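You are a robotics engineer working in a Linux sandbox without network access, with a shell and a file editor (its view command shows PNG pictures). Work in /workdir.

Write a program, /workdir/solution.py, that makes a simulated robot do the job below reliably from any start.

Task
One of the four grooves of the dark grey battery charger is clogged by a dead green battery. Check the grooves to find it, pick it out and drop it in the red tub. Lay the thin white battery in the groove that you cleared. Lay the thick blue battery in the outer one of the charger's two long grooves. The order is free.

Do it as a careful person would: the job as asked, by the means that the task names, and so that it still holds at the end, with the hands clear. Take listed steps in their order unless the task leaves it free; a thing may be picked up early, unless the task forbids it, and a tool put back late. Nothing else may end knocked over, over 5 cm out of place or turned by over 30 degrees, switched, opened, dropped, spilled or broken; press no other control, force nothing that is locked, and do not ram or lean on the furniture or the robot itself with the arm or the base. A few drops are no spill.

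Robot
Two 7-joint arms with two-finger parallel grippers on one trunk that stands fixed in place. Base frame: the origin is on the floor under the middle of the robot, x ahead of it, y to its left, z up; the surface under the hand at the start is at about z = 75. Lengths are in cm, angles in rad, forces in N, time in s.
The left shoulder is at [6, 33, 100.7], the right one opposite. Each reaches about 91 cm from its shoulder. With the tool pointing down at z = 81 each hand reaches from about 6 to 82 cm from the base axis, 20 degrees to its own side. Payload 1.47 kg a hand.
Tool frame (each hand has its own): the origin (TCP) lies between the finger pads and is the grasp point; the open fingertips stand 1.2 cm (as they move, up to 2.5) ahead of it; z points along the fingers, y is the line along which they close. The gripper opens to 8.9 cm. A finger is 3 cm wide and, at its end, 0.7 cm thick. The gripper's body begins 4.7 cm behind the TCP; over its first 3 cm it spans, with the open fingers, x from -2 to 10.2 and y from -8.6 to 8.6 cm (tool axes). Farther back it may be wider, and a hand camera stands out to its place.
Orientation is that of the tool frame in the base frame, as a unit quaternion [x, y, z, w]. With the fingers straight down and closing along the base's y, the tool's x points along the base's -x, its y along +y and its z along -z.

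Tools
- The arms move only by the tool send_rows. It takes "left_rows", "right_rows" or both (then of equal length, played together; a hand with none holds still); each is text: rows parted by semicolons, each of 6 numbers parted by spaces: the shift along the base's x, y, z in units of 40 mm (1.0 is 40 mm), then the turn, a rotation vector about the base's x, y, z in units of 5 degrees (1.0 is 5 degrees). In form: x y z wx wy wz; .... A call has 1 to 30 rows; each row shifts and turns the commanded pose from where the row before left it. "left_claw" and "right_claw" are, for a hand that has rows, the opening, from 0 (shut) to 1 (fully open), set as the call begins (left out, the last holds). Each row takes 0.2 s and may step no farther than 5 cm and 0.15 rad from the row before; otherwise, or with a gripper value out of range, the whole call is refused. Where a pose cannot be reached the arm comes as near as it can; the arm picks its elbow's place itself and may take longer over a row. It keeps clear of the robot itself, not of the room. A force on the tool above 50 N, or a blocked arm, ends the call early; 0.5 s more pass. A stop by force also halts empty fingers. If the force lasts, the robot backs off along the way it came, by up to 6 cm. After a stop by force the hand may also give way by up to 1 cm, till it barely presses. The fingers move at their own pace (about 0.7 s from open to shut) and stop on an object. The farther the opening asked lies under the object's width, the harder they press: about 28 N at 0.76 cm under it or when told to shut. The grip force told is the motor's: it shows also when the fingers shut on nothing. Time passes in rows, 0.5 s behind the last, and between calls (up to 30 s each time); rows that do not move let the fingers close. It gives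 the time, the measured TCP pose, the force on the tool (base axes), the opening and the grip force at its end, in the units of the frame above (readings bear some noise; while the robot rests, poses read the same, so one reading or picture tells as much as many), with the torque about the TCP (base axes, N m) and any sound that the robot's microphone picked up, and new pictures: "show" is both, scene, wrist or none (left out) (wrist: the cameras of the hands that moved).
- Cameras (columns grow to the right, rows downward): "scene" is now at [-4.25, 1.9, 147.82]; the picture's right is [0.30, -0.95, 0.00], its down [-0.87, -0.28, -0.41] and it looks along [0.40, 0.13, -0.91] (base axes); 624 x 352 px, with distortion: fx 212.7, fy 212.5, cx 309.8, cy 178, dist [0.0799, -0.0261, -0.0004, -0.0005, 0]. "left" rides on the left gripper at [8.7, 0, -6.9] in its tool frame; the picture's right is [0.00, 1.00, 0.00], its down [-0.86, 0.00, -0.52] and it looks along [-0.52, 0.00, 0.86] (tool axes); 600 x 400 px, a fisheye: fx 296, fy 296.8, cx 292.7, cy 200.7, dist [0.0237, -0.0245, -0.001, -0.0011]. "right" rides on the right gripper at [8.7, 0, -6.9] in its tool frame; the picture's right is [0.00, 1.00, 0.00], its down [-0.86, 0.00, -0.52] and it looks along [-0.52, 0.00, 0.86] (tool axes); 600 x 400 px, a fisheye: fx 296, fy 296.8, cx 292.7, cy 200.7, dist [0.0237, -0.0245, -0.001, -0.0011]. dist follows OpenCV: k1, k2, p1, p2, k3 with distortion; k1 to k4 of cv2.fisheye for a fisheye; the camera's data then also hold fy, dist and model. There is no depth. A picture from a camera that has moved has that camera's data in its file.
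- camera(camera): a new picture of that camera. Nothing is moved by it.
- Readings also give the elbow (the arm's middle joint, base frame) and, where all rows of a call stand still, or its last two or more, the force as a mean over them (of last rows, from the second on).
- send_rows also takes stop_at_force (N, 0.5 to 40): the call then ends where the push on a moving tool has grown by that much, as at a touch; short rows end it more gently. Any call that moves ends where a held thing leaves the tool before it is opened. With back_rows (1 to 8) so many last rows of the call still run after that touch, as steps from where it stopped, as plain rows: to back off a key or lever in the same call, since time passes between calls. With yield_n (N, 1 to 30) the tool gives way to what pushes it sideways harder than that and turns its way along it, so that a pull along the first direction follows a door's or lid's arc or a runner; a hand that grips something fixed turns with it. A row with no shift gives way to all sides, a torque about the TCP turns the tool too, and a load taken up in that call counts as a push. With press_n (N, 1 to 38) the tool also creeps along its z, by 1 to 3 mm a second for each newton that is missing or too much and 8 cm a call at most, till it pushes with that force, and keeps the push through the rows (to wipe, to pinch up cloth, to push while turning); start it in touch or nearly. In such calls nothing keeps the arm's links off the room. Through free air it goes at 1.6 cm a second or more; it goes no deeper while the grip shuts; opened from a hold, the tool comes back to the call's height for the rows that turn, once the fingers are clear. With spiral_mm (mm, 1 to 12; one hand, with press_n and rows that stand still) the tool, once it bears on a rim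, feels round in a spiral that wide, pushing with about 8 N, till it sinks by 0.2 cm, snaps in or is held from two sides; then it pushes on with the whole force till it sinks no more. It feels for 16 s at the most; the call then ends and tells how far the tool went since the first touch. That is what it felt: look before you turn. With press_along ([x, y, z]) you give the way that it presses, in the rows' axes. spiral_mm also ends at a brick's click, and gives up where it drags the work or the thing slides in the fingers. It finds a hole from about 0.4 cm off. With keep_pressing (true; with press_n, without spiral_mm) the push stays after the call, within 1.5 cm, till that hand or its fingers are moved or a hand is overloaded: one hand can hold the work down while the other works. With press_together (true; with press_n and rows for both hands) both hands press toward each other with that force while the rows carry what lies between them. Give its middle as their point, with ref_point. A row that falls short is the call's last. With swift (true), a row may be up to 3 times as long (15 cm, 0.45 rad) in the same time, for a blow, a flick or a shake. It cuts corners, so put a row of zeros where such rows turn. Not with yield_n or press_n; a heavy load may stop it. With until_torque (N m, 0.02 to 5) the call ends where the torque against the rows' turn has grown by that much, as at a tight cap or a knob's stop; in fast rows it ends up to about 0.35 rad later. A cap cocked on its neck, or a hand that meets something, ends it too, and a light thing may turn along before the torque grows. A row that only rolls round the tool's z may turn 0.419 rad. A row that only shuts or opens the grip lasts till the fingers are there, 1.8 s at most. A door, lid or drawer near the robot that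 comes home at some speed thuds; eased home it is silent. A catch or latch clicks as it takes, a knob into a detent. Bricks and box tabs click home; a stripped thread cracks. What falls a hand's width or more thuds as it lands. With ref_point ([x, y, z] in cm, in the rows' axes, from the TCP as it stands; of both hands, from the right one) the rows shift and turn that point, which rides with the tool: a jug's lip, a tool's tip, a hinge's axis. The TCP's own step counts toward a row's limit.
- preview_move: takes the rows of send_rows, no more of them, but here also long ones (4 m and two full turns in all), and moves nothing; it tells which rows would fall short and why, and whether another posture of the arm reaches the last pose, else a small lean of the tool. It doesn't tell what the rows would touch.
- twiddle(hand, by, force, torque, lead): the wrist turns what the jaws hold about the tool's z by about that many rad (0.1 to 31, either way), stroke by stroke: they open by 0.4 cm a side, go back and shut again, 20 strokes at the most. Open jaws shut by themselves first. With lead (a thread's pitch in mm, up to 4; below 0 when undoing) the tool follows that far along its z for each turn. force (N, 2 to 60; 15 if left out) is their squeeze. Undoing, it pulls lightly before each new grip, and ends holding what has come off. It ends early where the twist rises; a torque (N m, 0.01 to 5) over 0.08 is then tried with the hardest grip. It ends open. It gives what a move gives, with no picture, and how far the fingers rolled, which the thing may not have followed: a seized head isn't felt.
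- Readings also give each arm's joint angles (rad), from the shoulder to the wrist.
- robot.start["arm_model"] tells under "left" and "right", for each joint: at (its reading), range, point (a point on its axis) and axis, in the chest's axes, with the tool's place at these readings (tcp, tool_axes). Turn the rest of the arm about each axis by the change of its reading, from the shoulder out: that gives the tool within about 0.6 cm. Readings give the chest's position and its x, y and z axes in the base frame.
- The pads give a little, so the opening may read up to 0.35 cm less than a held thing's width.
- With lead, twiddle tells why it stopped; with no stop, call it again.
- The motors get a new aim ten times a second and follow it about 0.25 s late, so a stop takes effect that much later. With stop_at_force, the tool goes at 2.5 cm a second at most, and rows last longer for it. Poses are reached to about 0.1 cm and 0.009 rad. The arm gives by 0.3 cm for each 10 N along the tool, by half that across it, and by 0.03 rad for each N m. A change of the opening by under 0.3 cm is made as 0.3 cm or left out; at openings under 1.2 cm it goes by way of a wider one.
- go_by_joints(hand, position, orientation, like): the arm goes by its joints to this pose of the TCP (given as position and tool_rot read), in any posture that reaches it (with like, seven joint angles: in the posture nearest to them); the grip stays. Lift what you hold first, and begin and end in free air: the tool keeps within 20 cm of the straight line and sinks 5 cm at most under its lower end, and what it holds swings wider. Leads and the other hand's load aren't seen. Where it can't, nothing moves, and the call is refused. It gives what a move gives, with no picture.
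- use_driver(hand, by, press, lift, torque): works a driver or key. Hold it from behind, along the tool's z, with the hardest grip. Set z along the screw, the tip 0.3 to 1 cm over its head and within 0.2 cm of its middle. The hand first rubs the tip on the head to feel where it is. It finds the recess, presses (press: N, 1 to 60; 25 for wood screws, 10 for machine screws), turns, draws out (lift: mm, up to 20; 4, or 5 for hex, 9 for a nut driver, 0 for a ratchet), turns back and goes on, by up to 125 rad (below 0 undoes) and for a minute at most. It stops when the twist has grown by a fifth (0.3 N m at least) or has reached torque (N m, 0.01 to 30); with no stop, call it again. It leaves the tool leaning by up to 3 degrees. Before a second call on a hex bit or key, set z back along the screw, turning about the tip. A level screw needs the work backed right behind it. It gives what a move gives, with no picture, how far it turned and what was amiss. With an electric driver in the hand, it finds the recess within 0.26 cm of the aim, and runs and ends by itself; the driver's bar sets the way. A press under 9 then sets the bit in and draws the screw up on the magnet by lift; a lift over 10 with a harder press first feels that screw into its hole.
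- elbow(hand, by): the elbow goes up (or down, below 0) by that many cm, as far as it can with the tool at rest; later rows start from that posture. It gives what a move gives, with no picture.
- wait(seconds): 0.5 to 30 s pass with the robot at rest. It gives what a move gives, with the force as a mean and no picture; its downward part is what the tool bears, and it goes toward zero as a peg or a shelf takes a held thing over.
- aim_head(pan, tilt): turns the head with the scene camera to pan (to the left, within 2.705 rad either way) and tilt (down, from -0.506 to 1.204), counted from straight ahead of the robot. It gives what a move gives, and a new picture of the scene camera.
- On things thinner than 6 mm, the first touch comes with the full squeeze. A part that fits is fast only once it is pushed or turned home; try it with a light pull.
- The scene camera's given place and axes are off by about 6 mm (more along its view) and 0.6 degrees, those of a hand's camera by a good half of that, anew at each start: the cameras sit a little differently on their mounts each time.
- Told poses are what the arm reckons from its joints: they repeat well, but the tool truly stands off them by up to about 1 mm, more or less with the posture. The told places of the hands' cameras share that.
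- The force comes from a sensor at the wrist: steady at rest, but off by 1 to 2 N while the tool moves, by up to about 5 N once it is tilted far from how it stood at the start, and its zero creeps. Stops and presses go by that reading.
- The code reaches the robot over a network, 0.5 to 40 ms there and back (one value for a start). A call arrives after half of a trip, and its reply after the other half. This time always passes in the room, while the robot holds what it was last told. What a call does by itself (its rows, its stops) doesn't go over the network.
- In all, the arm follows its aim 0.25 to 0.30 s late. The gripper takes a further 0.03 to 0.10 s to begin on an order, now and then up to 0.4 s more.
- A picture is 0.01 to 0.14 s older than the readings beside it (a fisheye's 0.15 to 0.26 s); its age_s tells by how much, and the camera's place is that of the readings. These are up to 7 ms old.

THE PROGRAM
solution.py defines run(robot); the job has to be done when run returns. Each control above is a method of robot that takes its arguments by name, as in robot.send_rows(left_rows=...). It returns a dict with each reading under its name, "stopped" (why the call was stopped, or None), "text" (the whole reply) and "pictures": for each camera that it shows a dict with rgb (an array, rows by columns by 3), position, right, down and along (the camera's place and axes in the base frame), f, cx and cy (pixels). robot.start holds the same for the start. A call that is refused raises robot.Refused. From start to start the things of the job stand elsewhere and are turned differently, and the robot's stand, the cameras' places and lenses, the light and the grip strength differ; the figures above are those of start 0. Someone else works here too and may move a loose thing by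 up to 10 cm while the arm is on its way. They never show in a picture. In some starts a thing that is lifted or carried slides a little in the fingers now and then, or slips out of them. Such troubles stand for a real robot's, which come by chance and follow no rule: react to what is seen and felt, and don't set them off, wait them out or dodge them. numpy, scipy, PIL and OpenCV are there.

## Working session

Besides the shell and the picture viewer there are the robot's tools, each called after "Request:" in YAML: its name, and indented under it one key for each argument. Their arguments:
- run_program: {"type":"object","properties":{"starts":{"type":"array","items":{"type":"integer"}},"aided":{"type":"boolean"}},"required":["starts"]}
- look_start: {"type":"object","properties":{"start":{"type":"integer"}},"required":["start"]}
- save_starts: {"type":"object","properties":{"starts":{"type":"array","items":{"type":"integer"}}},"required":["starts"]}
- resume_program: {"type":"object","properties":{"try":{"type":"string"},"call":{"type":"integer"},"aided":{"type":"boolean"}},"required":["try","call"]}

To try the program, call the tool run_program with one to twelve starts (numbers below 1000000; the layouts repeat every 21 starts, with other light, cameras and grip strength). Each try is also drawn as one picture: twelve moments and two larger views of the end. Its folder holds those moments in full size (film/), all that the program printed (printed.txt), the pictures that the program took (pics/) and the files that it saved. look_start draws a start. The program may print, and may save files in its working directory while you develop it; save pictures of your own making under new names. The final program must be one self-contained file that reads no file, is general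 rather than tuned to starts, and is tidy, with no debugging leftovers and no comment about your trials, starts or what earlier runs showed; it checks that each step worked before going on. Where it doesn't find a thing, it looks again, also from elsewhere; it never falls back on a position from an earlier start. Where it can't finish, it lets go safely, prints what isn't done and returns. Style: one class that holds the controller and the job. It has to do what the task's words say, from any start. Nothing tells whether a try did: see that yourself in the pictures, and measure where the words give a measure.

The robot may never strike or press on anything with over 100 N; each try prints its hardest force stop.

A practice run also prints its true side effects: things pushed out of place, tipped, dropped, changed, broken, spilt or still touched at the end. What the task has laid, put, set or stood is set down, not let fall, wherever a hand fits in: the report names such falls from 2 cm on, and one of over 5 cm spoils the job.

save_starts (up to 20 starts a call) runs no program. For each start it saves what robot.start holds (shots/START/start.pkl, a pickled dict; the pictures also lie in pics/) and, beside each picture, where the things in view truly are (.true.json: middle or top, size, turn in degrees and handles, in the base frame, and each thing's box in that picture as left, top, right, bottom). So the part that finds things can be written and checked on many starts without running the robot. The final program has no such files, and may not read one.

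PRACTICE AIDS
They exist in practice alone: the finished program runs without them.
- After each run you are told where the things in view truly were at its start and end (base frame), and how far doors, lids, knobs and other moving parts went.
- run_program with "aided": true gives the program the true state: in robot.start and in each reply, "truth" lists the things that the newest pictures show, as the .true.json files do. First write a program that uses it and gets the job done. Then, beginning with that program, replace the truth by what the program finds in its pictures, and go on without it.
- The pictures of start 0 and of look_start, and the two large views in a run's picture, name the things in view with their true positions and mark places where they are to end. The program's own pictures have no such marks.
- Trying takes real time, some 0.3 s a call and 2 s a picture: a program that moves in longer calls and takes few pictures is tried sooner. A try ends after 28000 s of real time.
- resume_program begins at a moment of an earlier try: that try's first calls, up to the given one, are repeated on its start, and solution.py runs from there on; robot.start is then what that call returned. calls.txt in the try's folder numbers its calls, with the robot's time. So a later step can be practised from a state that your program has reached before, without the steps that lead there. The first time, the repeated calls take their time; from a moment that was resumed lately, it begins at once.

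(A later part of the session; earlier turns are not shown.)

View /workdir/dev/v1.png

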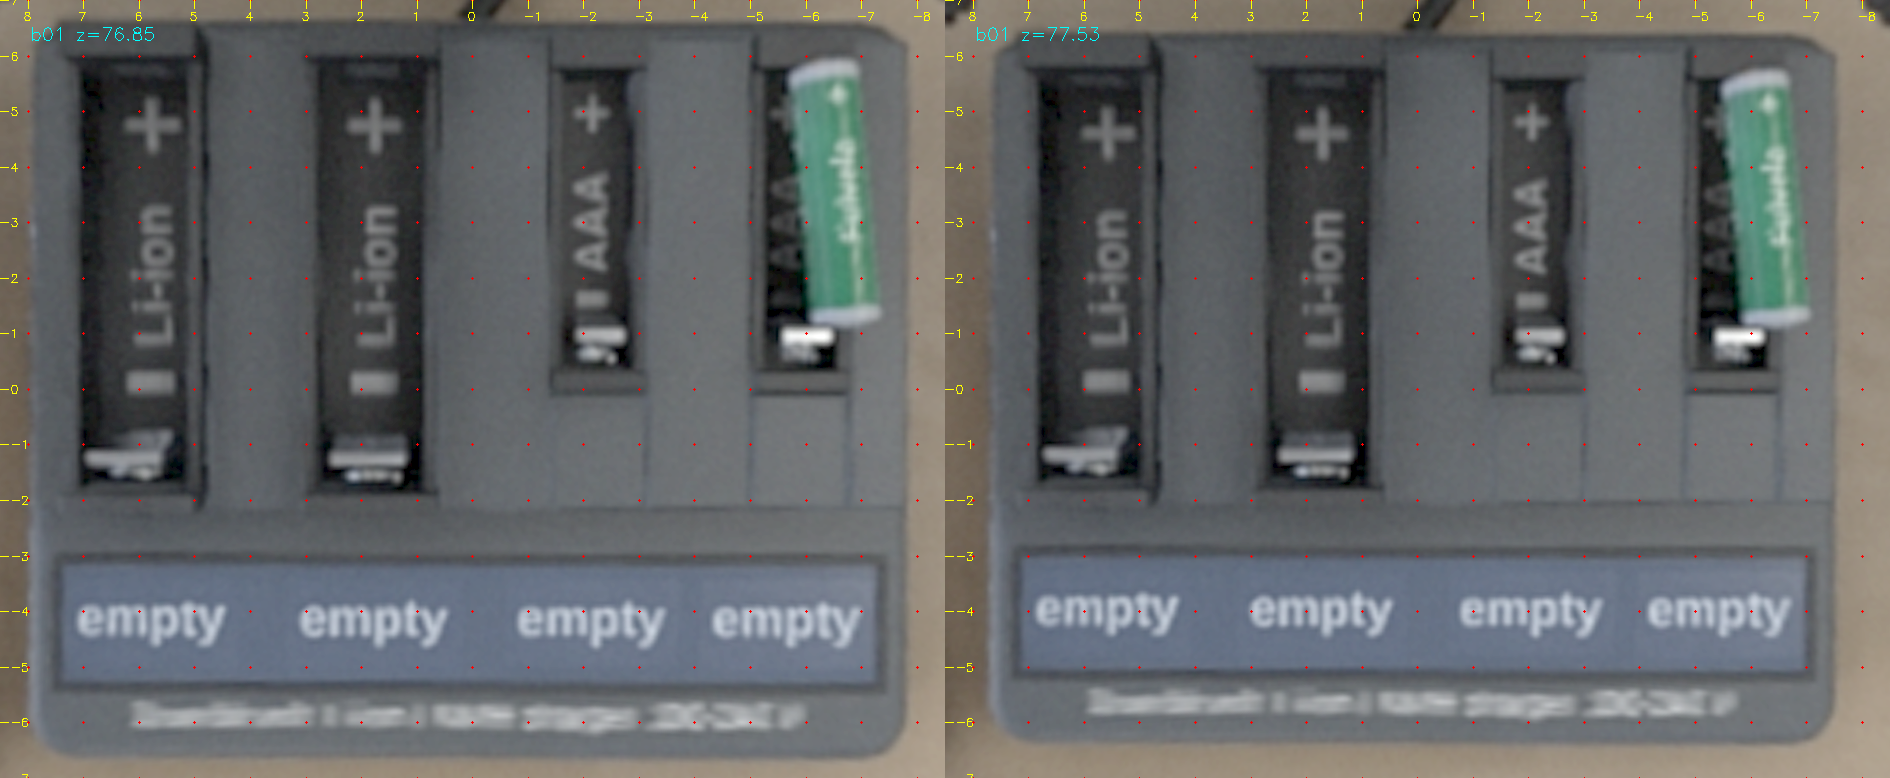

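View /workdir/dev/v2.png

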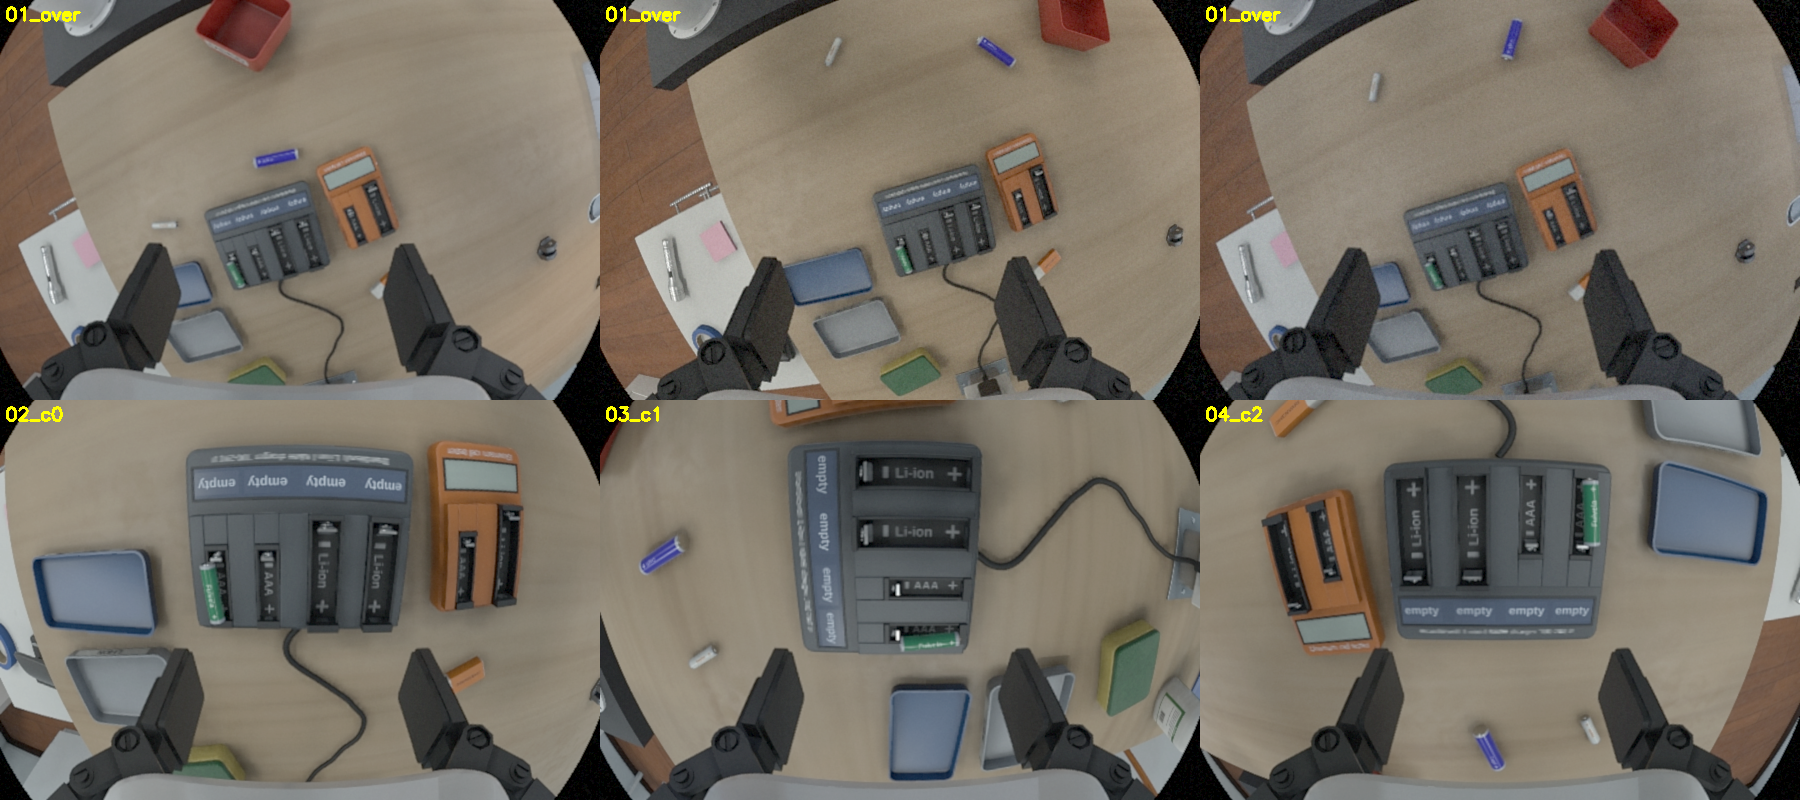

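```bash
cd /workdir; cat > dev/vis.py <<'E'
import math
from collections import namedtuple

import cv2
import numpy as np
from scipy.optimize import least_squares
from scipy.spatial.transform import Rotation

UP = np.array([0.0, 0.0, 1.0])

# The charger, in its own frame: u along the grooves toward their plus ends, v to the left,
# h above the table.
Groove = namedtuple("Groove", "v width length rim mark")
GROOVES = (Groove(-5.72, 1.3, 4.45, 2.53, 0.33), Groove(-2.22, 1.3, 4.45, 2.53, 0.33),
           Groove(1.72, 1.9, 6.5, 2.95, 0.5), Groove(5.72, 1.9, 6.5, 2.95, 0.5))
PLUS_U = 5.53
FLOOR_H, DISPLAY_H, DECK_H = 1.8, 1.9, 2.5
DISPLAY_U, DISPLAY_V = (-5.3, -3.12), 7.33


def heading(yaw):
    return np.array([math.cos(math.radians(yaw)), math.sin(math.radians(yaw)), 0.0])


def wrap(angle, around=0.0):
    return (angle - around + 180.0) % 360.0 - 180.0 + around


def place(pose, u, v, h):
    """Base coordinates of points given in a frame (x, y, z, yaw) that stands on the table."""
    u, v, h = (np.asarray(a, float)[..., None] for a in (u, v, h))
    return np.asarray(pose[:3]) + u * heading(pose[3]) + v * heading(pose[3] + 90) + h * UP


def grid(half_u, half_v, step):
    return np.meshgrid(*(np.arange(-round(h / step), round(h / step) + 1) * step
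                         for h in (half_u, half_v)), indexing="ij")


def box(u, v, half_u, half_v, blur):
    """A soft-edged rectangle around the origin: 1 inside, 0 outside."""
    return (np.clip(0.5 + (half_u - abs(u)) / blur, 0, 1)
            * np.clip(0.5 + (half_v - abs(v)) / blur, 0, 1))


class View:
    """A picture of the hand's fisheye camera; `mount` corrects the camera's told place."""

    def __init__(self, picture, mount):
        self.picture = picture
        axes = Rotation.from_matrix(np.array([picture[k] for k in ("right", "down", "along")]).T)
        self.origin = picture["position"] + axes.apply(mount[:3])
        self.axes = (axes * Rotation.from_rotvec(mount[3:], degrees=True)).as_matrix()
        self.focal = np.array([picture["f"], picture["fy"]])
        self.centre = np.array([picture["cx"], picture["cy"]])

    def stretch(self, angle):
        return np.polyval([*self.picture["dist"][3::-1], 1.0], angle * angle)

    def project(self, points):
        q = (points - self.origin) @ self.axes
        radius = np.hypot(q[..., 0], q[..., 1]) + 1e-9
        angle = np.minimum(np.arctan2(radius, q[..., 2]), 1.4)
        return q[..., :2] * (angle * self.stretch(angle) / radius)[..., None] * self.focal + self.centre

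    def rays(self, pixels):
        m = (pixels - self.centre) / self.focal
        angle = radius = np.hypot(m[..., 0], m[..., 1]) + 1e-9
        for _ in range(5):
            angle = radius / self.stretch(angle)
        return np.concatenate([m * (np.sin(angle) / radius)[..., None],
                               np.cos(angle)[..., None]], -1) @ self.axes.T

    def sample(self, points):
        """Colours at a 2-d array of points; black outside the picture."""
        pixels = self.project(points).astype(np.float32)
        return cv2.remap(self.picture["rgb"].astype(np.float32), pixels, None, cv2.INTER_LINEAR)


def best_match(image, template):
    """Correlation and (row, column) offset from the image's middle of a template's best place."""
    scores = cv2.matchTemplate(image.astype(np.float32), template.astype(np.float32),
                               cv2.TM_CCOEFF_NORMED)
    at = np.array(np.unravel_index(np.argmax(scores), scores.shape))
    return scores[tuple(at)], at - (np.array(scores.shape) - 1) / 2


def charger_sketch(u, v):
    """The charger's rough brightness from above, on a table of brightness 1."""
    shade = 1 - 0.55 * box(u, v, 6.6, 7.9, 0.3)
    shade += 0.25 * box(u - np.mean(DISPLAY_U), v, np.ptp(DISPLAY_U) / 2, DISPLAY_V, 0.3)
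    for g in GROOVES:
        shade -= 0.27 * box(u - PLUS_U + g.length / 2, v - g.v, g.length / 2 + 0.1, g.width / 2 + 0.1, 0.3)
    return shade


def match_charger(view, around, reach, turns):
    """Correlation and pose of the sketch's best place within `reach` of a pose."""
    step = 0.1 if reach < 5 else 0.3
    u, v = grid(reach + 11, reach + 11, step)
    image = np.log(view.sample(place(around, u, v, DECK_H - 0.2)).mean(-1) + 10)
    half = (11, 11) if max(np.abs(turns)) > 10 else (7.5, 8.8)
    u, v = grid(*half, step)
    found = []
    for turn in turns:
        c, s, _ = heading(turn)
        score, at = best_match(image, np.log(charger_sketch(c * u + s * v, c * v - s * u) + 0.1))
        found.append((score, np.array([*place(around, *(at * step), 0), around[3] + turn])))
    return max(found, key=lambda f: f[0])


def charger_marks(step):
    """Landmarks of the charger: (u, v, h), a template, and the groove that holds the mark."""
    for g in GROOVES:
        u, v = grid(1.4 * g.mark, 1.25 * g.mark, step)
        cross = np.maximum(box(u, v, g.mark, 0.22 * g.mark, 0.1), box(u, v, 0.22 * g.mark, g.mark, 0.1))
        yield (5.4 - 1.3 * g.mark, g.v, FLOOR_H), cross, g
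        if g.length > 5:
            u, v = grid(0.5, 0.65, step)
            yield (0.12, g.v, FLOOR_H), box(u, v, 0.22, 0.42, 0.1), g
    u, v = grid(0.45, 0.45, step)
    for side_u, edge_u in zip((-1, 1), DISPLAY_U):
        for side_v in (-1, 1):
            outside = np.maximum(side_u * u, side_v * v)
            corner = np.interp(outside, [-0.05, 0.05, 0.14, 0.24], [1, 0, 0, 0.45])
            yield (edge_u, side_v * DISPLAY_V, DISPLAY_H), corner, None


def sight_marks(view, pose, reach=0.4):
    """The charger's landmarks seen near where `pose` puts them: rows of u, v, h, column, row."""
    step = 0.025
    seen = []
    for (mu, mv, mh), template, groove in charger_marks(step):
        if groove:
            ray = view.origin - place(pose, mu, mv, mh)
            hidden = abs(ray @ heading(pose[3] + 90)) / ray[2] * (groove.rim - FLOOR_H)
            if hidden > groove.width / 2 - 0.7 * groove.mark:
                continue
        half = (np.array(template.shape) - 1) / 2 * step
        u, v = grid(*(half + reach), step)
        patch = view.sample(place(pose, mu + u, mv + v, mh)).mean(-1)
        score, at = best_match(np.log(patch + 10), template)
        if score > 0.65 and abs(at * step).max() < reach - step:
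            seen.append([mu, mv, mh, *view.project(place(pose, *([mu, mv] + at * step), mh))])
    return np.reshape(seen, (-1, 5))
E
cat > dev/t_cal.py <<'E'
import sys; sys.path.insert(0,'dev')
from vis import *
import pickle,glob,time
def load(f): return pickle.load(open(f,'rb'))
def solve(pics,S,pose,zs=0.02):
    def res(x):
        r=[(View(p,x[4:]).project(place(x[:4],*s[:,:3].T))-s[:,3:]).ravel() for p,s in zip(pics,S)]
        return np.concatenate(r+[x[4:7]/0.3*.5,x[7:]/0.35*.5,[(x[2]-75)/zs*.5]])
    return least_squares(res,np.r_[pose,np.zeros(6)],loss='soft_l1',f_scale=0.7)
if __name__=='__main__':
  E={}
  for d in sorted(glob.glob('runs/007_start*')):
    t0=time.time(); o=load(d+'/01_over.pkl'); tr=[t for t in o['truth'] if t['name']=='battery charger'][0]; tr=np.array([*tr['centre'][:2],75,-3])
    sc,pose=match_charger(View(o['pic'],np.zeros(6)),[50,0,75,0],35,range(-180,180,6))
    pics=[load(f)['pic'] for f in sorted(glob.glob(d+'/*_c?.pkl'))]; S=[];scs=[]
    for p in pics:
        v=View(p,np.zeros(6)); s2,q=match_charger(v,pose,2.5,np.arange(-6,7,1.5)); S.append(sight_marks(v,q,0.5)); scs.append(round(float(s2),2))
    r=solve(pics,S,pose); n1=[len(s) for s in S]
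    S=[sight_marks(View(p,r.x[4:]),r.x[:4],0.3) for p in pics]; r=solve(pics,S,r.x[:4]); r2=solve(pics,S,r.x[:4],1)
    print(d[-7:],round(sc,2),np.round(pose-tr,1),scs,n1,[len(s) for s in S],np.round(r.x[:4]-tr,2),np.round(r.x[4:],2),'rms %.2f'%r.fun.std(),'freez %.2f'%r2.x[2],'%.1fs'%(time.time()-t0))
    np.save(d+'/mount.npy',r.x[4:])
    for p,s in zip(pics,S):
        v=View(p,r.x[4:]); ra=v.rays(s[:,3:]); P=v.origin+ra*((75+s[:,2]-v.origin[2])/ra[:,2])[:,None]; e=P-place(r.x[:4],*s[:,:3].T)
        for a,b in zip(s,e): E.setdefault((round(a[0],2),round(a[1],2)),[]).append([b@heading(-3),b@heading(87)])
  for k,v in E.items(): print(np.array(k),len(v),np.round(np.mean(v,0),3),np.round(np.std(v,0),3))
E
python3 dev/t_cal.py
```

```text
_start1 0.76 [-0.4  0.   0.  -3. ] [0.67, 0.6, 0.63] [5, 7, 6] [9, 10, 9] [-0.1  -0.   -0.    0.49] [ 0.32 -0.11 -1.23  0.09  0.06 -0.37] rms 0.58 freez 73.76 0.9s
start12 0.76 [-0.7 -0.4  0.  -3. ] [0.7, 0.66, 0.67] [9, 9, 9] [9, 9, 9] [ 0.14 -0.04 -0.    0.11] [ 0.57  0.08 -0.26 -0.32  0.18 -0.24] rms 0.60 freez 74.79 0.9s
_start2 0.74 [ 0.2  0.4  0.  -3. ] [0.68, 0.63, 0.66] [9, 10, 9] [9, 9, 9] [ 0.05 -0.13  0.   -1.58] [ 0.03  0.04  0.2   0.06 -0.14  1.12] rms 0.79 freez 75.38 0.9s
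_start3 0.72 [-0.7  0.1  0.  -3. ] [0.69, 0.63, 0.65] [6, 6, 6] [9, 9, 9] [ 0.1  -0.06 -0.   -0.09] [-0.08  0.14 -0.9  -0.19 -0.32 -0.03] rms 0.50 freez 74.21 0.6s
_start4 0.75 [-0.4 -0.4  0.  -3. ] [0.69, 0.65, 0.66] [9, 9, 9] [9, 9, 9] [ 0.08 -0.05 -0.   -0.04] [ 0.51  0.34 -0.32 -0.22  0.2   0.23] rms 0.56 freez 74.61 0.5s
_start5 0.77 [-0.6  0.8  0.  -3. ] [0.7, 0.63, 0.65] [8, 9, 7] [9, 9, 9] [-0.08  0.1  -0.   -0.12] [-0.22  0.02 -0.8  -0.22 -0.55 -0.17] rms 0.55 freez 74.32 0.6s
_start6 0.73 [-0.4  0.4  0.  -3. ] [0.69, 0.64, 0.67] [9, 9, 9] [9, 9, 9] [-0.03 -0.02 -0.    0.12] [-0.12  0.32 -0.19 -0.1  -0.27  0.06] rms 0.48 freez 74.68 0.5s
_start7 0.72 [-0.4  0.1  0.  -3. ] [0.66, 0.64, 0.65] [9, 10, 9] [9, 10, 9] [ 0.   -0.09 -0.   -0.05] [ 0.   -0.12 -0.38  0.24 -0.01  0.06] rms 0.44 freez 74.72 0.5s
[ 4.97 -2.22] 24 [ 0.023 -0.015] [0.03  0.028]
[4.75 1.72] 24 [ 0.013 -0.009] [0.029 0.029]
[0.12 1.72] 24 [-0.01   0.024] [0.021 0.032]
[4.75 5.72] 24 [0.014 0.016] [0.029 0.028]
[0.12 5.72] 24 [-0.003  0.033] [0.021 0.029]
[-5.3  -7.33] 24 [0.05  0.017] [0.048 0.025]
[-5.3   7.33] 24 [ 0.056 -0.029] [0.035 0.026]
[-3.12 -7.33] 24 [-0.068  0.007] [0.034 0.025]
[-3.12  7.33] 24 [-0.051 -0.034] [0.024 0.027]
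[ 4.97 -5.72] 2 [ 0.013 -0.041] [0.014 0.028]
```

```bash
cd /workdir && ls dev runs && cat dev/vis.py
```

```text
dev:
ba.py
cam.py
corr0.npy
crop.py
keys.py
lib.py
lib2.py
m_right.png
m_scene.png
mont.py
o2.py
ortho.py
show.py
summ.py
t_cal.py
v1.png
v2.png
vis.py

runs:
003_start0
004_start0
005_start0
006_start0
007_start1
007_start12
007_start2
007_start3
007_start4
007_start5
007_start6
007_start7
import math
from collections import namedtuple

import cv2
import numpy as np
from scipy.optimize import least_squares
from scipy.spatial.transform import Rotation

UP = np.array([0.0, 0.0, 1.0])

# The charger, in its own frame: u along the grooves toward their plus ends, v to the left,
# h above the table.
Groove = namedtuple("Groove", "v width length rim mark")
GROOVES = (Groove(-5.72, 1.3, 4.45, 2.53, 0.33), Groove(-2.22, 1.3, 4.45, 2.53, 0.33),
           Groove(1.72, 1.9, 6.5, 2.95, 0.5), Groove(5.72, 1.9, 6.5, 2.95, 0.5))
PLUS_U = 5.53
FLOOR_H, DISPLAY_H, DECK_H = 1.8, 1.9, 2.5
DISPLAY_U, DISPLAY_V = (-5.3, -3.12), 7.33


def heading(yaw):
    return np.array([math.cos(math.radians(yaw)), math.sin(math.radians(yaw)), 0.0])


def wrap(angle, around=0.0):
    return (angle - around + 180.0) % 360.0 - 180.0 + around


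def place(pose, u, v, h):
    """Base coordinates of points given in a frame (x, y, z, yaw) that stands on the table."""
    u, v, h = (np.asarray(a, float)[..., None] for a in (u, v, h))
    return np.asarray(pose[:3]) + u * heading(pose[3]) + v * heading(pose[3] + 90) + h * UP


def grid(half_u, half_v, step):
    return np.meshgrid(*(np.arange(-round(h / step), round(h / step) + 1) * step
                         for h in (half_u, half_v)), indexing="ij")


def box(u, v, half_u, half_v, blur):
    """A soft-edged rectangle around the origin: 1 inside, 0 outside."""
    return (np.clip(0.5 + (half_u - abs(u)) / blur, 0, 1)
            * np.clip(0.5 + (half_v - abs(v)) / blur, 0, 1))


class View:
    """A picture of the hand's fisheye camera; `mount` corrects the camera's told place."""

    def __init__(self, picture, mount):
        self.picture = picture
        axes = Rotation.from_matrix(np.array([picture[k] for k in ("right", "down", "along")]).T)
        self.origin = picture["position"] + axes.apply(mount[:3])
        self.axes = (axes * Rotation.from_rotvec(mount[3:], degrees=True)).as_matrix()
        self.focal = np.array([picture["f"], picture["fy"]])
        self.centre = np.array([picture["cx"], picture["cy"]])

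    def stretch(self, angle):
        return np.polyval([*self.picture["dist"][3::-1], 1.0], angle * angle)

    def project(self, points):
        q = (points - self.origin) @ self.axes
        radius = np.hypot(q[..., 0], q[..., 1]) + 1e-9
        angle = np.minimum(np.arctan2(radius, q[..., 2]), 1.4)
        return q[..., :2] * (angle * self.stretch(angle) / radius)[..., None] * self.focal + self.centre

    def rays(self, pixels):
        m = (pixels - self.centre) / self.focal
        angle = radius = np.hypot(m[..., 0], m[..., 1]) + 1e-9
        for _ in range(5):
            angle = radius / self.stretch(angle)
        return np.concatenate([m * (np.sin(angle) / radius)[..., None],
                               np.cos(angle)[..., None]], -1) @ self.axes.T

    def sample(self, points):
        """Colours at a 2-d array of points; black outside the picture."""
        pixels = self.project(points).astype(np.float32)
        return cv2.remap(self.picture["rgb"].astype(np.float32), pixels, None, cv2.INTER_LINEAR)


def best_match(image, template):
    """Correlation and (row, column) offset from the image's middle of a template's best place."""
    scores = cv2.matchTemplate(image.astype(np.float32), template.astype(np.float32),
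                               cv2.TM_CCOEFF_NORMED)
    at = np.array(np.unravel_index(np.argmax(scores), scores.shape))
    return scores[tuple(at)], at - (np.array(scores.shape) - 1) / 2


def charger_sketch(u, v):
    """The charger's rough brightness from above, on a table of brightness 1."""
    shade = 1 - 0.55 * box(u, v, 6.6, 7.9, 0.3)
    shade += 0.25 * box(u - np.mean(DISPLAY_U), v, np.ptp(DISPLAY_U) / 2, DISPLAY_V, 0.3)
    for g in GROOVES:
        shade -= 0.27 * box(u - PLUS_U + g.length / 2, v - g.v, g.length / 2 + 0.1, g.width / 2 + 0.1, 0.3)
    return shade


def match_charger(view, around, reach, turns):
    """Correlation and pose of the sketch's best place within `reach` of a pose."""
    step = 0.1 if reach < 5 else 0.3
    u, v = grid(reach + 11, reach + 11, step)
    image = np.log(view.sample(place(around, u, v, DECK_H - 0.2)).mean(-1) + 10)
    half = (11, 11) if max(np.abs(turns)) > 10 else (7.5, 8.8)
    u, v = grid(*half, step)
    found = []
    for turn in turns:
        c, s, _ = heading(turn)
        score, at = best_match(image, np.log(charger_sketch(c * u + s * v, c * v - s * u) + 0.1))
        found.append((score, np.array([*place(around, *(at * step), 0), around[3] + turn])))
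    return max(found, key=lambda f: f[0])


def charger_marks(step):
    """Landmarks of the charger: (u, v, h), a template, and the groove that holds the mark."""
    for g in GROOVES:
        u, v = grid(1.4 * g.mark, 1.25 * g.mark, step)
        cross = np.maximum(box(u, v, g.mark, 0.22 * g.mark, 0.1), box(u, v, 0.22 * g.mark, g.mark, 0.1))
        yield (5.4 - 1.3 * g.mark, g.v, FLOOR_H), cross, g
        if g.length > 5:
            u, v = grid(0.5, 0.65, step)
            yield (0.12, g.v, FLOOR_H), box(u, v, 0.22, 0.42, 0.1), g
    u, v = grid(0.45, 0.45, step)
    for side_u, edge_u in zip((-1, 1), DISPLAY_U):
        for side_v in (-1, 1):
            outside = np.maximum(side_u * u, side_v * v)
            corner = np.interp(outside, [-0.05, 0.05, 0.14, 0.24], [1, 0, 0, 0.45])
            yield (edge_u, side_v * DISPLAY_V, DISPLAY_H), corner, None


def sight_marks(view, pose, reach=0.4):
    """The charger's landmarks seen near where `pose` puts them: rows of u, v, h, column, row."""
    step = 0.025
    seen = []
    for (mu, mv, mh), template, groove in charger_marks(step):
        if groove:
            ray = view.origin - place(pose, mu, mv, mh)
            hidden = abs(ray @ heading(pose[3] + 90)) / ray[2] * (groove.rim - FLOOR_H)
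            if hidden > groove.width / 2 - 0.7 * groove.mark:
                continue
        half = (np.array(template.shape) - 1) / 2 * step
        u, v = grid(*(half + reach), step)
        patch = view.sample(place(pose, mu + u, mv + v, mh)).mean(-1)
        score, at = best_match(np.log(patch + 10), template)
        if score > 0.65 and abs(at * step).max() < reach - step:
            seen.append([mu, mv, mh, *view.project(place(pose, *([mu, mv] + at * step), mh))])
    return np.reshape(seen, (-1, 5))
```

```bash
cd /workdir && cat dev/lib2.py && cat dev/t_cal.py && cat dev/show.py && cat dev/crop.py
```

```text
import numpy as np, pickle, math
from scipy.spatial.transform import Rotation as Rot
DOWN=Rot.from_quat([0,1,0,0])
def att(yaw,pitch=0): return Rot.from_euler('ZY',[yaw,pitch],degrees=True)*DOWN
def hd(yaw): return np.array([np.cos(np.radians(yaw)),np.sin(np.radians(yaw)),0])
def wrap(a,c=0): return (a-c+180)%360-180+c
class Ex:
    def __init__(s,robot):
        s.r=robot; s.L=robot.start; s.T={}; s.note(robot.start); s.n=0
    def note(s,r):
        for t in r.get('truth',[]):
            if 'yaw' in t and 'centre' in t: s.T[t['name']]=t
        s.springs=[t['now'] for t in r.get('truth',[]) if 'now' in t and abs(t['now'])>0.005]
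    def az(s,p): return np.degrees(np.arctan2(p[1]+33,p[0]-6))
    def pose(s):
        p=np.array(s.L['right_position']); R=Rot.from_quat(s.L['right_tool_rot'])
        y,pi,_=(R*DOWN.inv()).as_euler('ZYX',degrees=True)
        return p,R,wrap(y,s.az(p)-180-np.degrees(s.L['right_joint angles'][6])),pi
    def move(s,p=None,yaw=None,pitch=None,step=3.,claw=None,hold=0,**kw):
        p0,R0,y0,pi0=s.pose()
        p=p0 if p is None else np.array(p,float); yaw=y0 if yaw is None else yaw; pitch=pi0 if pitch is None else pitch
        for tr in range(4):
            p0,R0,y0,pi0=s.pose()
            n=max(1,math.ceil(max(np.linalg.norm(p-p0)/step,np.hypot(yaw-y0,pitch-pi0)/7.5)))
            rows=[]
            for k in range(1,n+1):
                R=att(y0+(yaw-y0)*k/n,pi0+(pitch-pi0)*k/n)
                rows.append(' '.join('%.5f'%v for v in [*((p-p0)/4/n),*((R*R0.inv()).as_rotvec(degrees=True)/5)])); R0=R
            rows+=['0 0 0 0 0 0']*hold
            a={} if claw is None else {'right_claw':claw}
            s.L=s.r.send_rows(right_rows=';'.join(rows[:30]),**a,**kw)
            if s.L['stopped']:
                if 'stop_at_force' not in kw: print('   STOP',s.L['stopped'])
                return False
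            p1,_,y1,pi1=s.pose()
            if np.linalg.norm(p1-p)<0.25 and abs(y1-yaw)<1.5 and abs(pi1-pitch)<1.5: return True
        print('   SHORT',np.round(p,1),yaw,pitch,np.round(p1,1),round(y1),[l[:150] for l in s.L['text'].split('\n') if 'reach' in l]); return False
    def claw(s,w,n=4):
        s.L=s.r.send_rows(right_rows=';'.join(['0 0 0 0 0 0']*n),right_claw=min(1,w/8.9))
    def snap(s,tag):
        r=s.r.camera(camera='right'); s.note(r); s.n+=1
        pickle.dump({'pic':r['pictures']['right'],'last':{k:v for k,v in s.L.items() if k!='pictures'},'truth':r.get('truth')},open(f'{s.n:02d}_{tag}.pkl','wb'))
    def park(s):
        d=(np.array([22,62,112])-s.L['left_position'])/4/16
        s.L=s.r.send_rows(left_rows=';'.join(['%.4f %.4f %.4f 0 0 0'%tuple(d)]*16))
    def C(s): t=s.T['battery charger']; return np.array(t['centre']),t['yaw']+90
    def chg(s,u,v,z):
        c,y=s.C(); p=c+u*hd(y)+v*hd(y+90); p[2]=z; return p
    def uvz(s,p):
        c,y=s.C(); d=np.array(p)-c; return np.round([d@hd(y),d@hd(y+90),p[2]],2).tolist()
    def rel(s,name):
        t=s.T[name]; p,R,y,pi=s.pose()
        return np.round(R.inv().apply(t['centre']-p),2).tolist(),round(wrap(t['yaw']-y)),t['tilt']
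    def st(s,name): t=s.T[name]; return s.uvz(t['centre']),'yaw',wrap(t['yaw']-s.C()[1]),'tilt',t['tilt'],'spr',s.springs
    def F(s): return s.L['right_ft_force']
import sys; sys.path.insert(0,'dev')
from vis import *
import pickle,glob,time
def load(f): return pickle.load(open(f,'rb'))
def solve(pics,S,pose,zs=0.02):
    def res(x):
        r=[(View(p,x[4:]).project(place(x[:4],*s[:,:3].T))-s[:,3:]).ravel() for p,s in zip(pics,S)]
        return np.concatenate(r+[x[4:7]/0.3*.5,x[7:]/0.35*.5,[(x[2]-75)/zs*.5]])
    return least_squares(res,np.r_[pose,np.zeros(6)],loss='soft_l1',f_scale=0.7)
if __name__=='__main__':
  E={}
  for d in sorted(glob.glob('runs/007_start*')):
    t0=time.time(); o=load(d+'/01_over.pkl'); tr=[t for t in o['truth'] if t['name']=='battery charger'][0]; tr=np.array([*tr['centre'][:2],75,-3])
    sc,pose=match_charger(View(o['pic'],np.zeros(6)),[50,0,75,0],35,range(-180,180,6))
    pics=[load(f)['pic'] for f in sorted(glob.glob(d+'/*_c?.pkl'))]; S=[];scs=[]
    for p in pics:
        v=View(p,np.zeros(6)); s2,q=match_charger(v,pose,2.5,np.arange(-6,7,1.5)); S.append(sight_marks(v,q,0.5)); scs.append(round(float(s2),2))
    r=solve(pics,S,pose); n1=[len(s) for s in S]
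    S=[sight_marks(View(p,r.x[4:]),r.x[:4],0.3) for p in pics]; r=solve(pics,S,r.x[:4]); r2=solve(pics,S,r.x[:4],1)
    print(d[-7:],round(sc,2),np.round(pose-tr,1),scs,n1,[len(s) for s in S],np.round(r.x[:4]-tr,2),np.round(r.x[4:],2),'rms %.2f'%r.fun.std(),'freez %.2f'%r2.x[2],'%.1fs'%(time.time()-t0))
    np.save(d+'/mount.npy',r.x[4:])
    for p,s in zip(pics,S):
        v=View(p,r.x[4:]); ra=v.rays(s[:,3:]); P=v.origin+ra*((75+s[:,2]-v.origin[2])/ra[:,2])[:,None]; e=P-place(r.x[:4],*s[:,:3].T)
        for a,b in zip(s,e): E.setdefault((round(a[0],2),round(a[1],2)),[]).append([b@heading(-3),b@heading(87)])
  for k,v in E.items(): print(np.array(k),len(v),np.round(np.mean(v,0),3),np.round(np.std(v,0),3))
import pickle,cv2,numpy as np,sys
out=sys.argv[1]; sc=float(sys.argv[2]); cols=int(sys.argv[3]); ims=[]
for f in sys.argv[4:]:
    if f.endswith('.pkl'):
        im=pickle.load(open(f,'rb'))['pic']['rgb'][...,::-1]
    else: im=cv2.imread(f)
    im=(255*(im/255.)**0.6).astype(np.uint8)
    im=cv2.resize(im,(int(600*sc),int(400*sc)),interpolation=cv2.INTER_CUBIC)
    cv2.putText(im,f.split('/')[-1][:-4],(5,20),0,0.6,(0,255,255),2)
    ims.append(im)
while len(ims)%cols: ims.append(ims[0]*0)
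cv2.imwrite(out,np.vstack([np.hstack(ims[i:i+cols]) for i in range(0,len(ims),cols)]))
import sys; sys.path.insert(0,'dev')
from cam import *
corr=np.load('dev/corr0.npy')
def look(f,P,half=2.0,n=400,corr=corr,gain=1.3):
    c=Cam(load(f)['pic'],corr); d=np.array(P)-c.p; d/=np.linalg.norm(d)
    up=np.array([0,0,1.]) if abs(d[2])<0.97 else np.array([1.,0,0])
    r=np.cross(d,up); r/=np.linalg.norm(r); dn=np.cross(d,r)
    a=np.linspace(-half,half,n); A,B=np.meshgrid(a,a)
    im=gam(c.sample(np.array(P)+A[...,None]*r+B[...,None]*dn,cv2.INTER_LANCZOS4)[...,::-1]*gain,0.55).copy()
    cv2.putText(im,f[-7:-4]+' el%.0f'%np.degrees(np.arcsin(-d[2])),(5,15),0,.5,(255,255,0))
    return im
if __name__=='__main__':
    R3='runs/003_start0/'; R4='runs/004_start0/'
    rows=[[look(R4+'b21.pkl',chg(-1,1.7,77.7),1.6),look(R4+'b20.pkl',chg(-1,1.7,77.7),1.6),look(R3+'a8.pkl',chg(-1,1.7,77.7),1.6),look(R4+'b07.pkl',chg(-1,1.7,77.7),1.6)],
    [look(R4+'b21.pkl',chg(1,-2.2,77.4),1.3),look(R3+'a7.pkl',chg(1,-2.2,77.4),1.3),look(R3+'a8.pkl',chg(1,-2.2,77.4),1.3),look(R4+'b06.pkl',chg(1,-2.2,77.4),1.3)],
    [look(R4+'b06.pkl',chg(5.5,-2.2,77.4),1.6),look(R4+'b07.pkl',chg(5.5,1.7,77.7),2),look(R4+'b21.pkl',chg(5.5,1.7,77.7),2),look(R3+'a8.pkl',chg(5.5,1.7,77.7),2)],
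    [look(R4+'b22.pkl',[39.5,-19.1,75.5],3,gain=1),look(R4+'b23.pkl',[39.5,-19.1,75.5],3,gain=1),look(R4+'b24.pkl',[32,2.1,75.8],4,gain=1),look(R4+'b25.pkl',[32,2.1,75.8],4,gain=1)]]
    cv2.imwrite('dev/v1.png',np.vstack([np.hstack(r) for r in rows]))
```

```bash
cd /workdir && cat solution.py | sed -n '60,200p' && python3 dev/show.py dev/v1.png 0.8 4 runs/007_start*/01_over.pkl
```

```text
        t=e.T[name]; c=np.array(t['centre']); yaw=wrap(t['yaw'],e.az(c)-170)
        p=e.pose()[0]; e.move([p[0],p[1],88],pitch=0)
        p=c+hd(yaw)*off
        e.move([*(c+hd(yaw)*4)[:2],88],yaw,0,claw=(w+1.6)/8.9); e.move([*(c+hd(yaw)*4)[:2],82.5],hold=1); e.snap('look_'+name[:3])
        if np.linalg.norm(e.T[name]['centre']-c)>0.3: print('   MOVED',name,c,e.T[name]['centre']); continue
        z=c[2]-depth+2.5
        e.move([p[0],p[1],z+2]); e.move([p[0],p[1],z],step=1,hold=1); e.claw(0)
        e.move([p[0],p[1],82.5],hold=1); e.snap('held_'+name[:3]); print(name[:4],'held',e.rel(name),e.L['right_grip_width'],e.L['right_gripper_force'])
        if e.L['right_grip_width']>0.5: return
def run(robot):
    e=Ex(robot); s=KEYS[tuple(robot.start['left_position'][:2])]
    e.park()
    e.move([50,-10,108],-20,20); e.snap('over')
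    c,y=e.C()
    e.move(e.chg(4,0,88),y,10,hold=1); e.snap('c0')
    e.move(e.chg(1,-3,88),y-90,10,hold=1); e.snap('c1')
    e.move(e.chg(-3,0,88),y-180,10,hold=1); e.snap('c2')
    pick(e,G,0,0.4,1.05)
    e.move([*e.pose()[0][:2],88]); t=np.array(e.T['tub for used batteries']['centre']); az=e.az(t)
    far=np.hypot(t[0]-6,t[1]+33); pit=float(np.clip((far-66)*2.5,0,40))
    e.move([t[0],t[1],88],az-180,pit,hold=1); e.snap('tub'); print('  at tub',e.rel(G),np.array(e.T['tub for used batteries']['centre'])-t)
    t=np.array(e.T['tub for used batteries']['centre'])
    tip=att(az-180,pit).apply([0,0,2.2])
    e.move(np.array([t[0],t[1],86])-tip);e.move(np.array([t[0],t[1],78.5])-tip,stop_at_force=4); e.claw(2); e.move(np.array([t[0],t[1],86])-tip,hold=1); e.snap('tubbed')
    print('  green',np.round(e.T[G]['centre']-t,1),'tub',np.round(e.T['tub for used batteries']['centre']-t,1),'pit',pit)
    du=[-0.45,-0.3,-0.2,-0.1,0,0.1,0.2,0.3,-0.15,0.05,0.15,-0.05][s%12]
    for name,L,D,v,rim,uc in ((W,4.45,1.05,-5.72,77.53,3.2),(B,6.5,1.65,5.72,77.95,2.2)):
        pick(e,name,0,0.25,D)
        y=e.C()[1]; e.move(e.chg(uc,v,83),y,0,hold=1); e.snap('above'); r=e.rel(name); print('  above',r)
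        e.move(e.chg(uc+du,v,81.8)); e.move(e.chg(uc+du,v,81.7),hold=1)
        e.move(e.chg(uc+du,v,rim+2.4),step=0.1,stop_at_force=4); e.snap('down'); print('  du',du,'down',e.uvz(e.pose()[0]),e.st(name))
        e.claw(D+0.8); e.snap('open'); print('  open',e.st(name))
        e.move(e.chg(uc,v,82.3)); e.claw(0); e.move(e.chg(uc,v,76.8+D+2.4+1.0));
        e.move(e.chg(uc,v,76.8+D+2.4-0.6),step=0.1,stop_at_force=12); z=e.pose()[0][2]; F=e.F()
        e.move(e.chg(6,v,84),hold=1); e.snap('end'); print('  END',name[:4],round(z,2),F,e.st(name),e.C())
    if s%2==0: return
    for name,L,D,v,rim,uc in ((W,4.45,1.05,-5.72,77.53,3.2),(B,6.5,1.65,5.72,77.95,2.2)):
        e.move(e.chg(uc,v,83),claw=(D+0.7)/8.9); e.move(e.chg(uc,v,rim+3)); e.move(e.chg(uc,v,rim+2.2),step=0.1,stop_at_force=3); e.move(e.pose()[0]+[0,0,0.03]); e.claw(0); w=e.L['right_grip_width']
        e.move(e.chg(uc,v,rim+3.8),step=0.3,hold=1); e.snap('pull'); print('  PULL',name[:4],w,e.L['right_grip_width'],e.st(name),e.T['battery charger']['foot_top_z']); e.claw(D+0.7); e.move(e.chg(uc,v,84))
```

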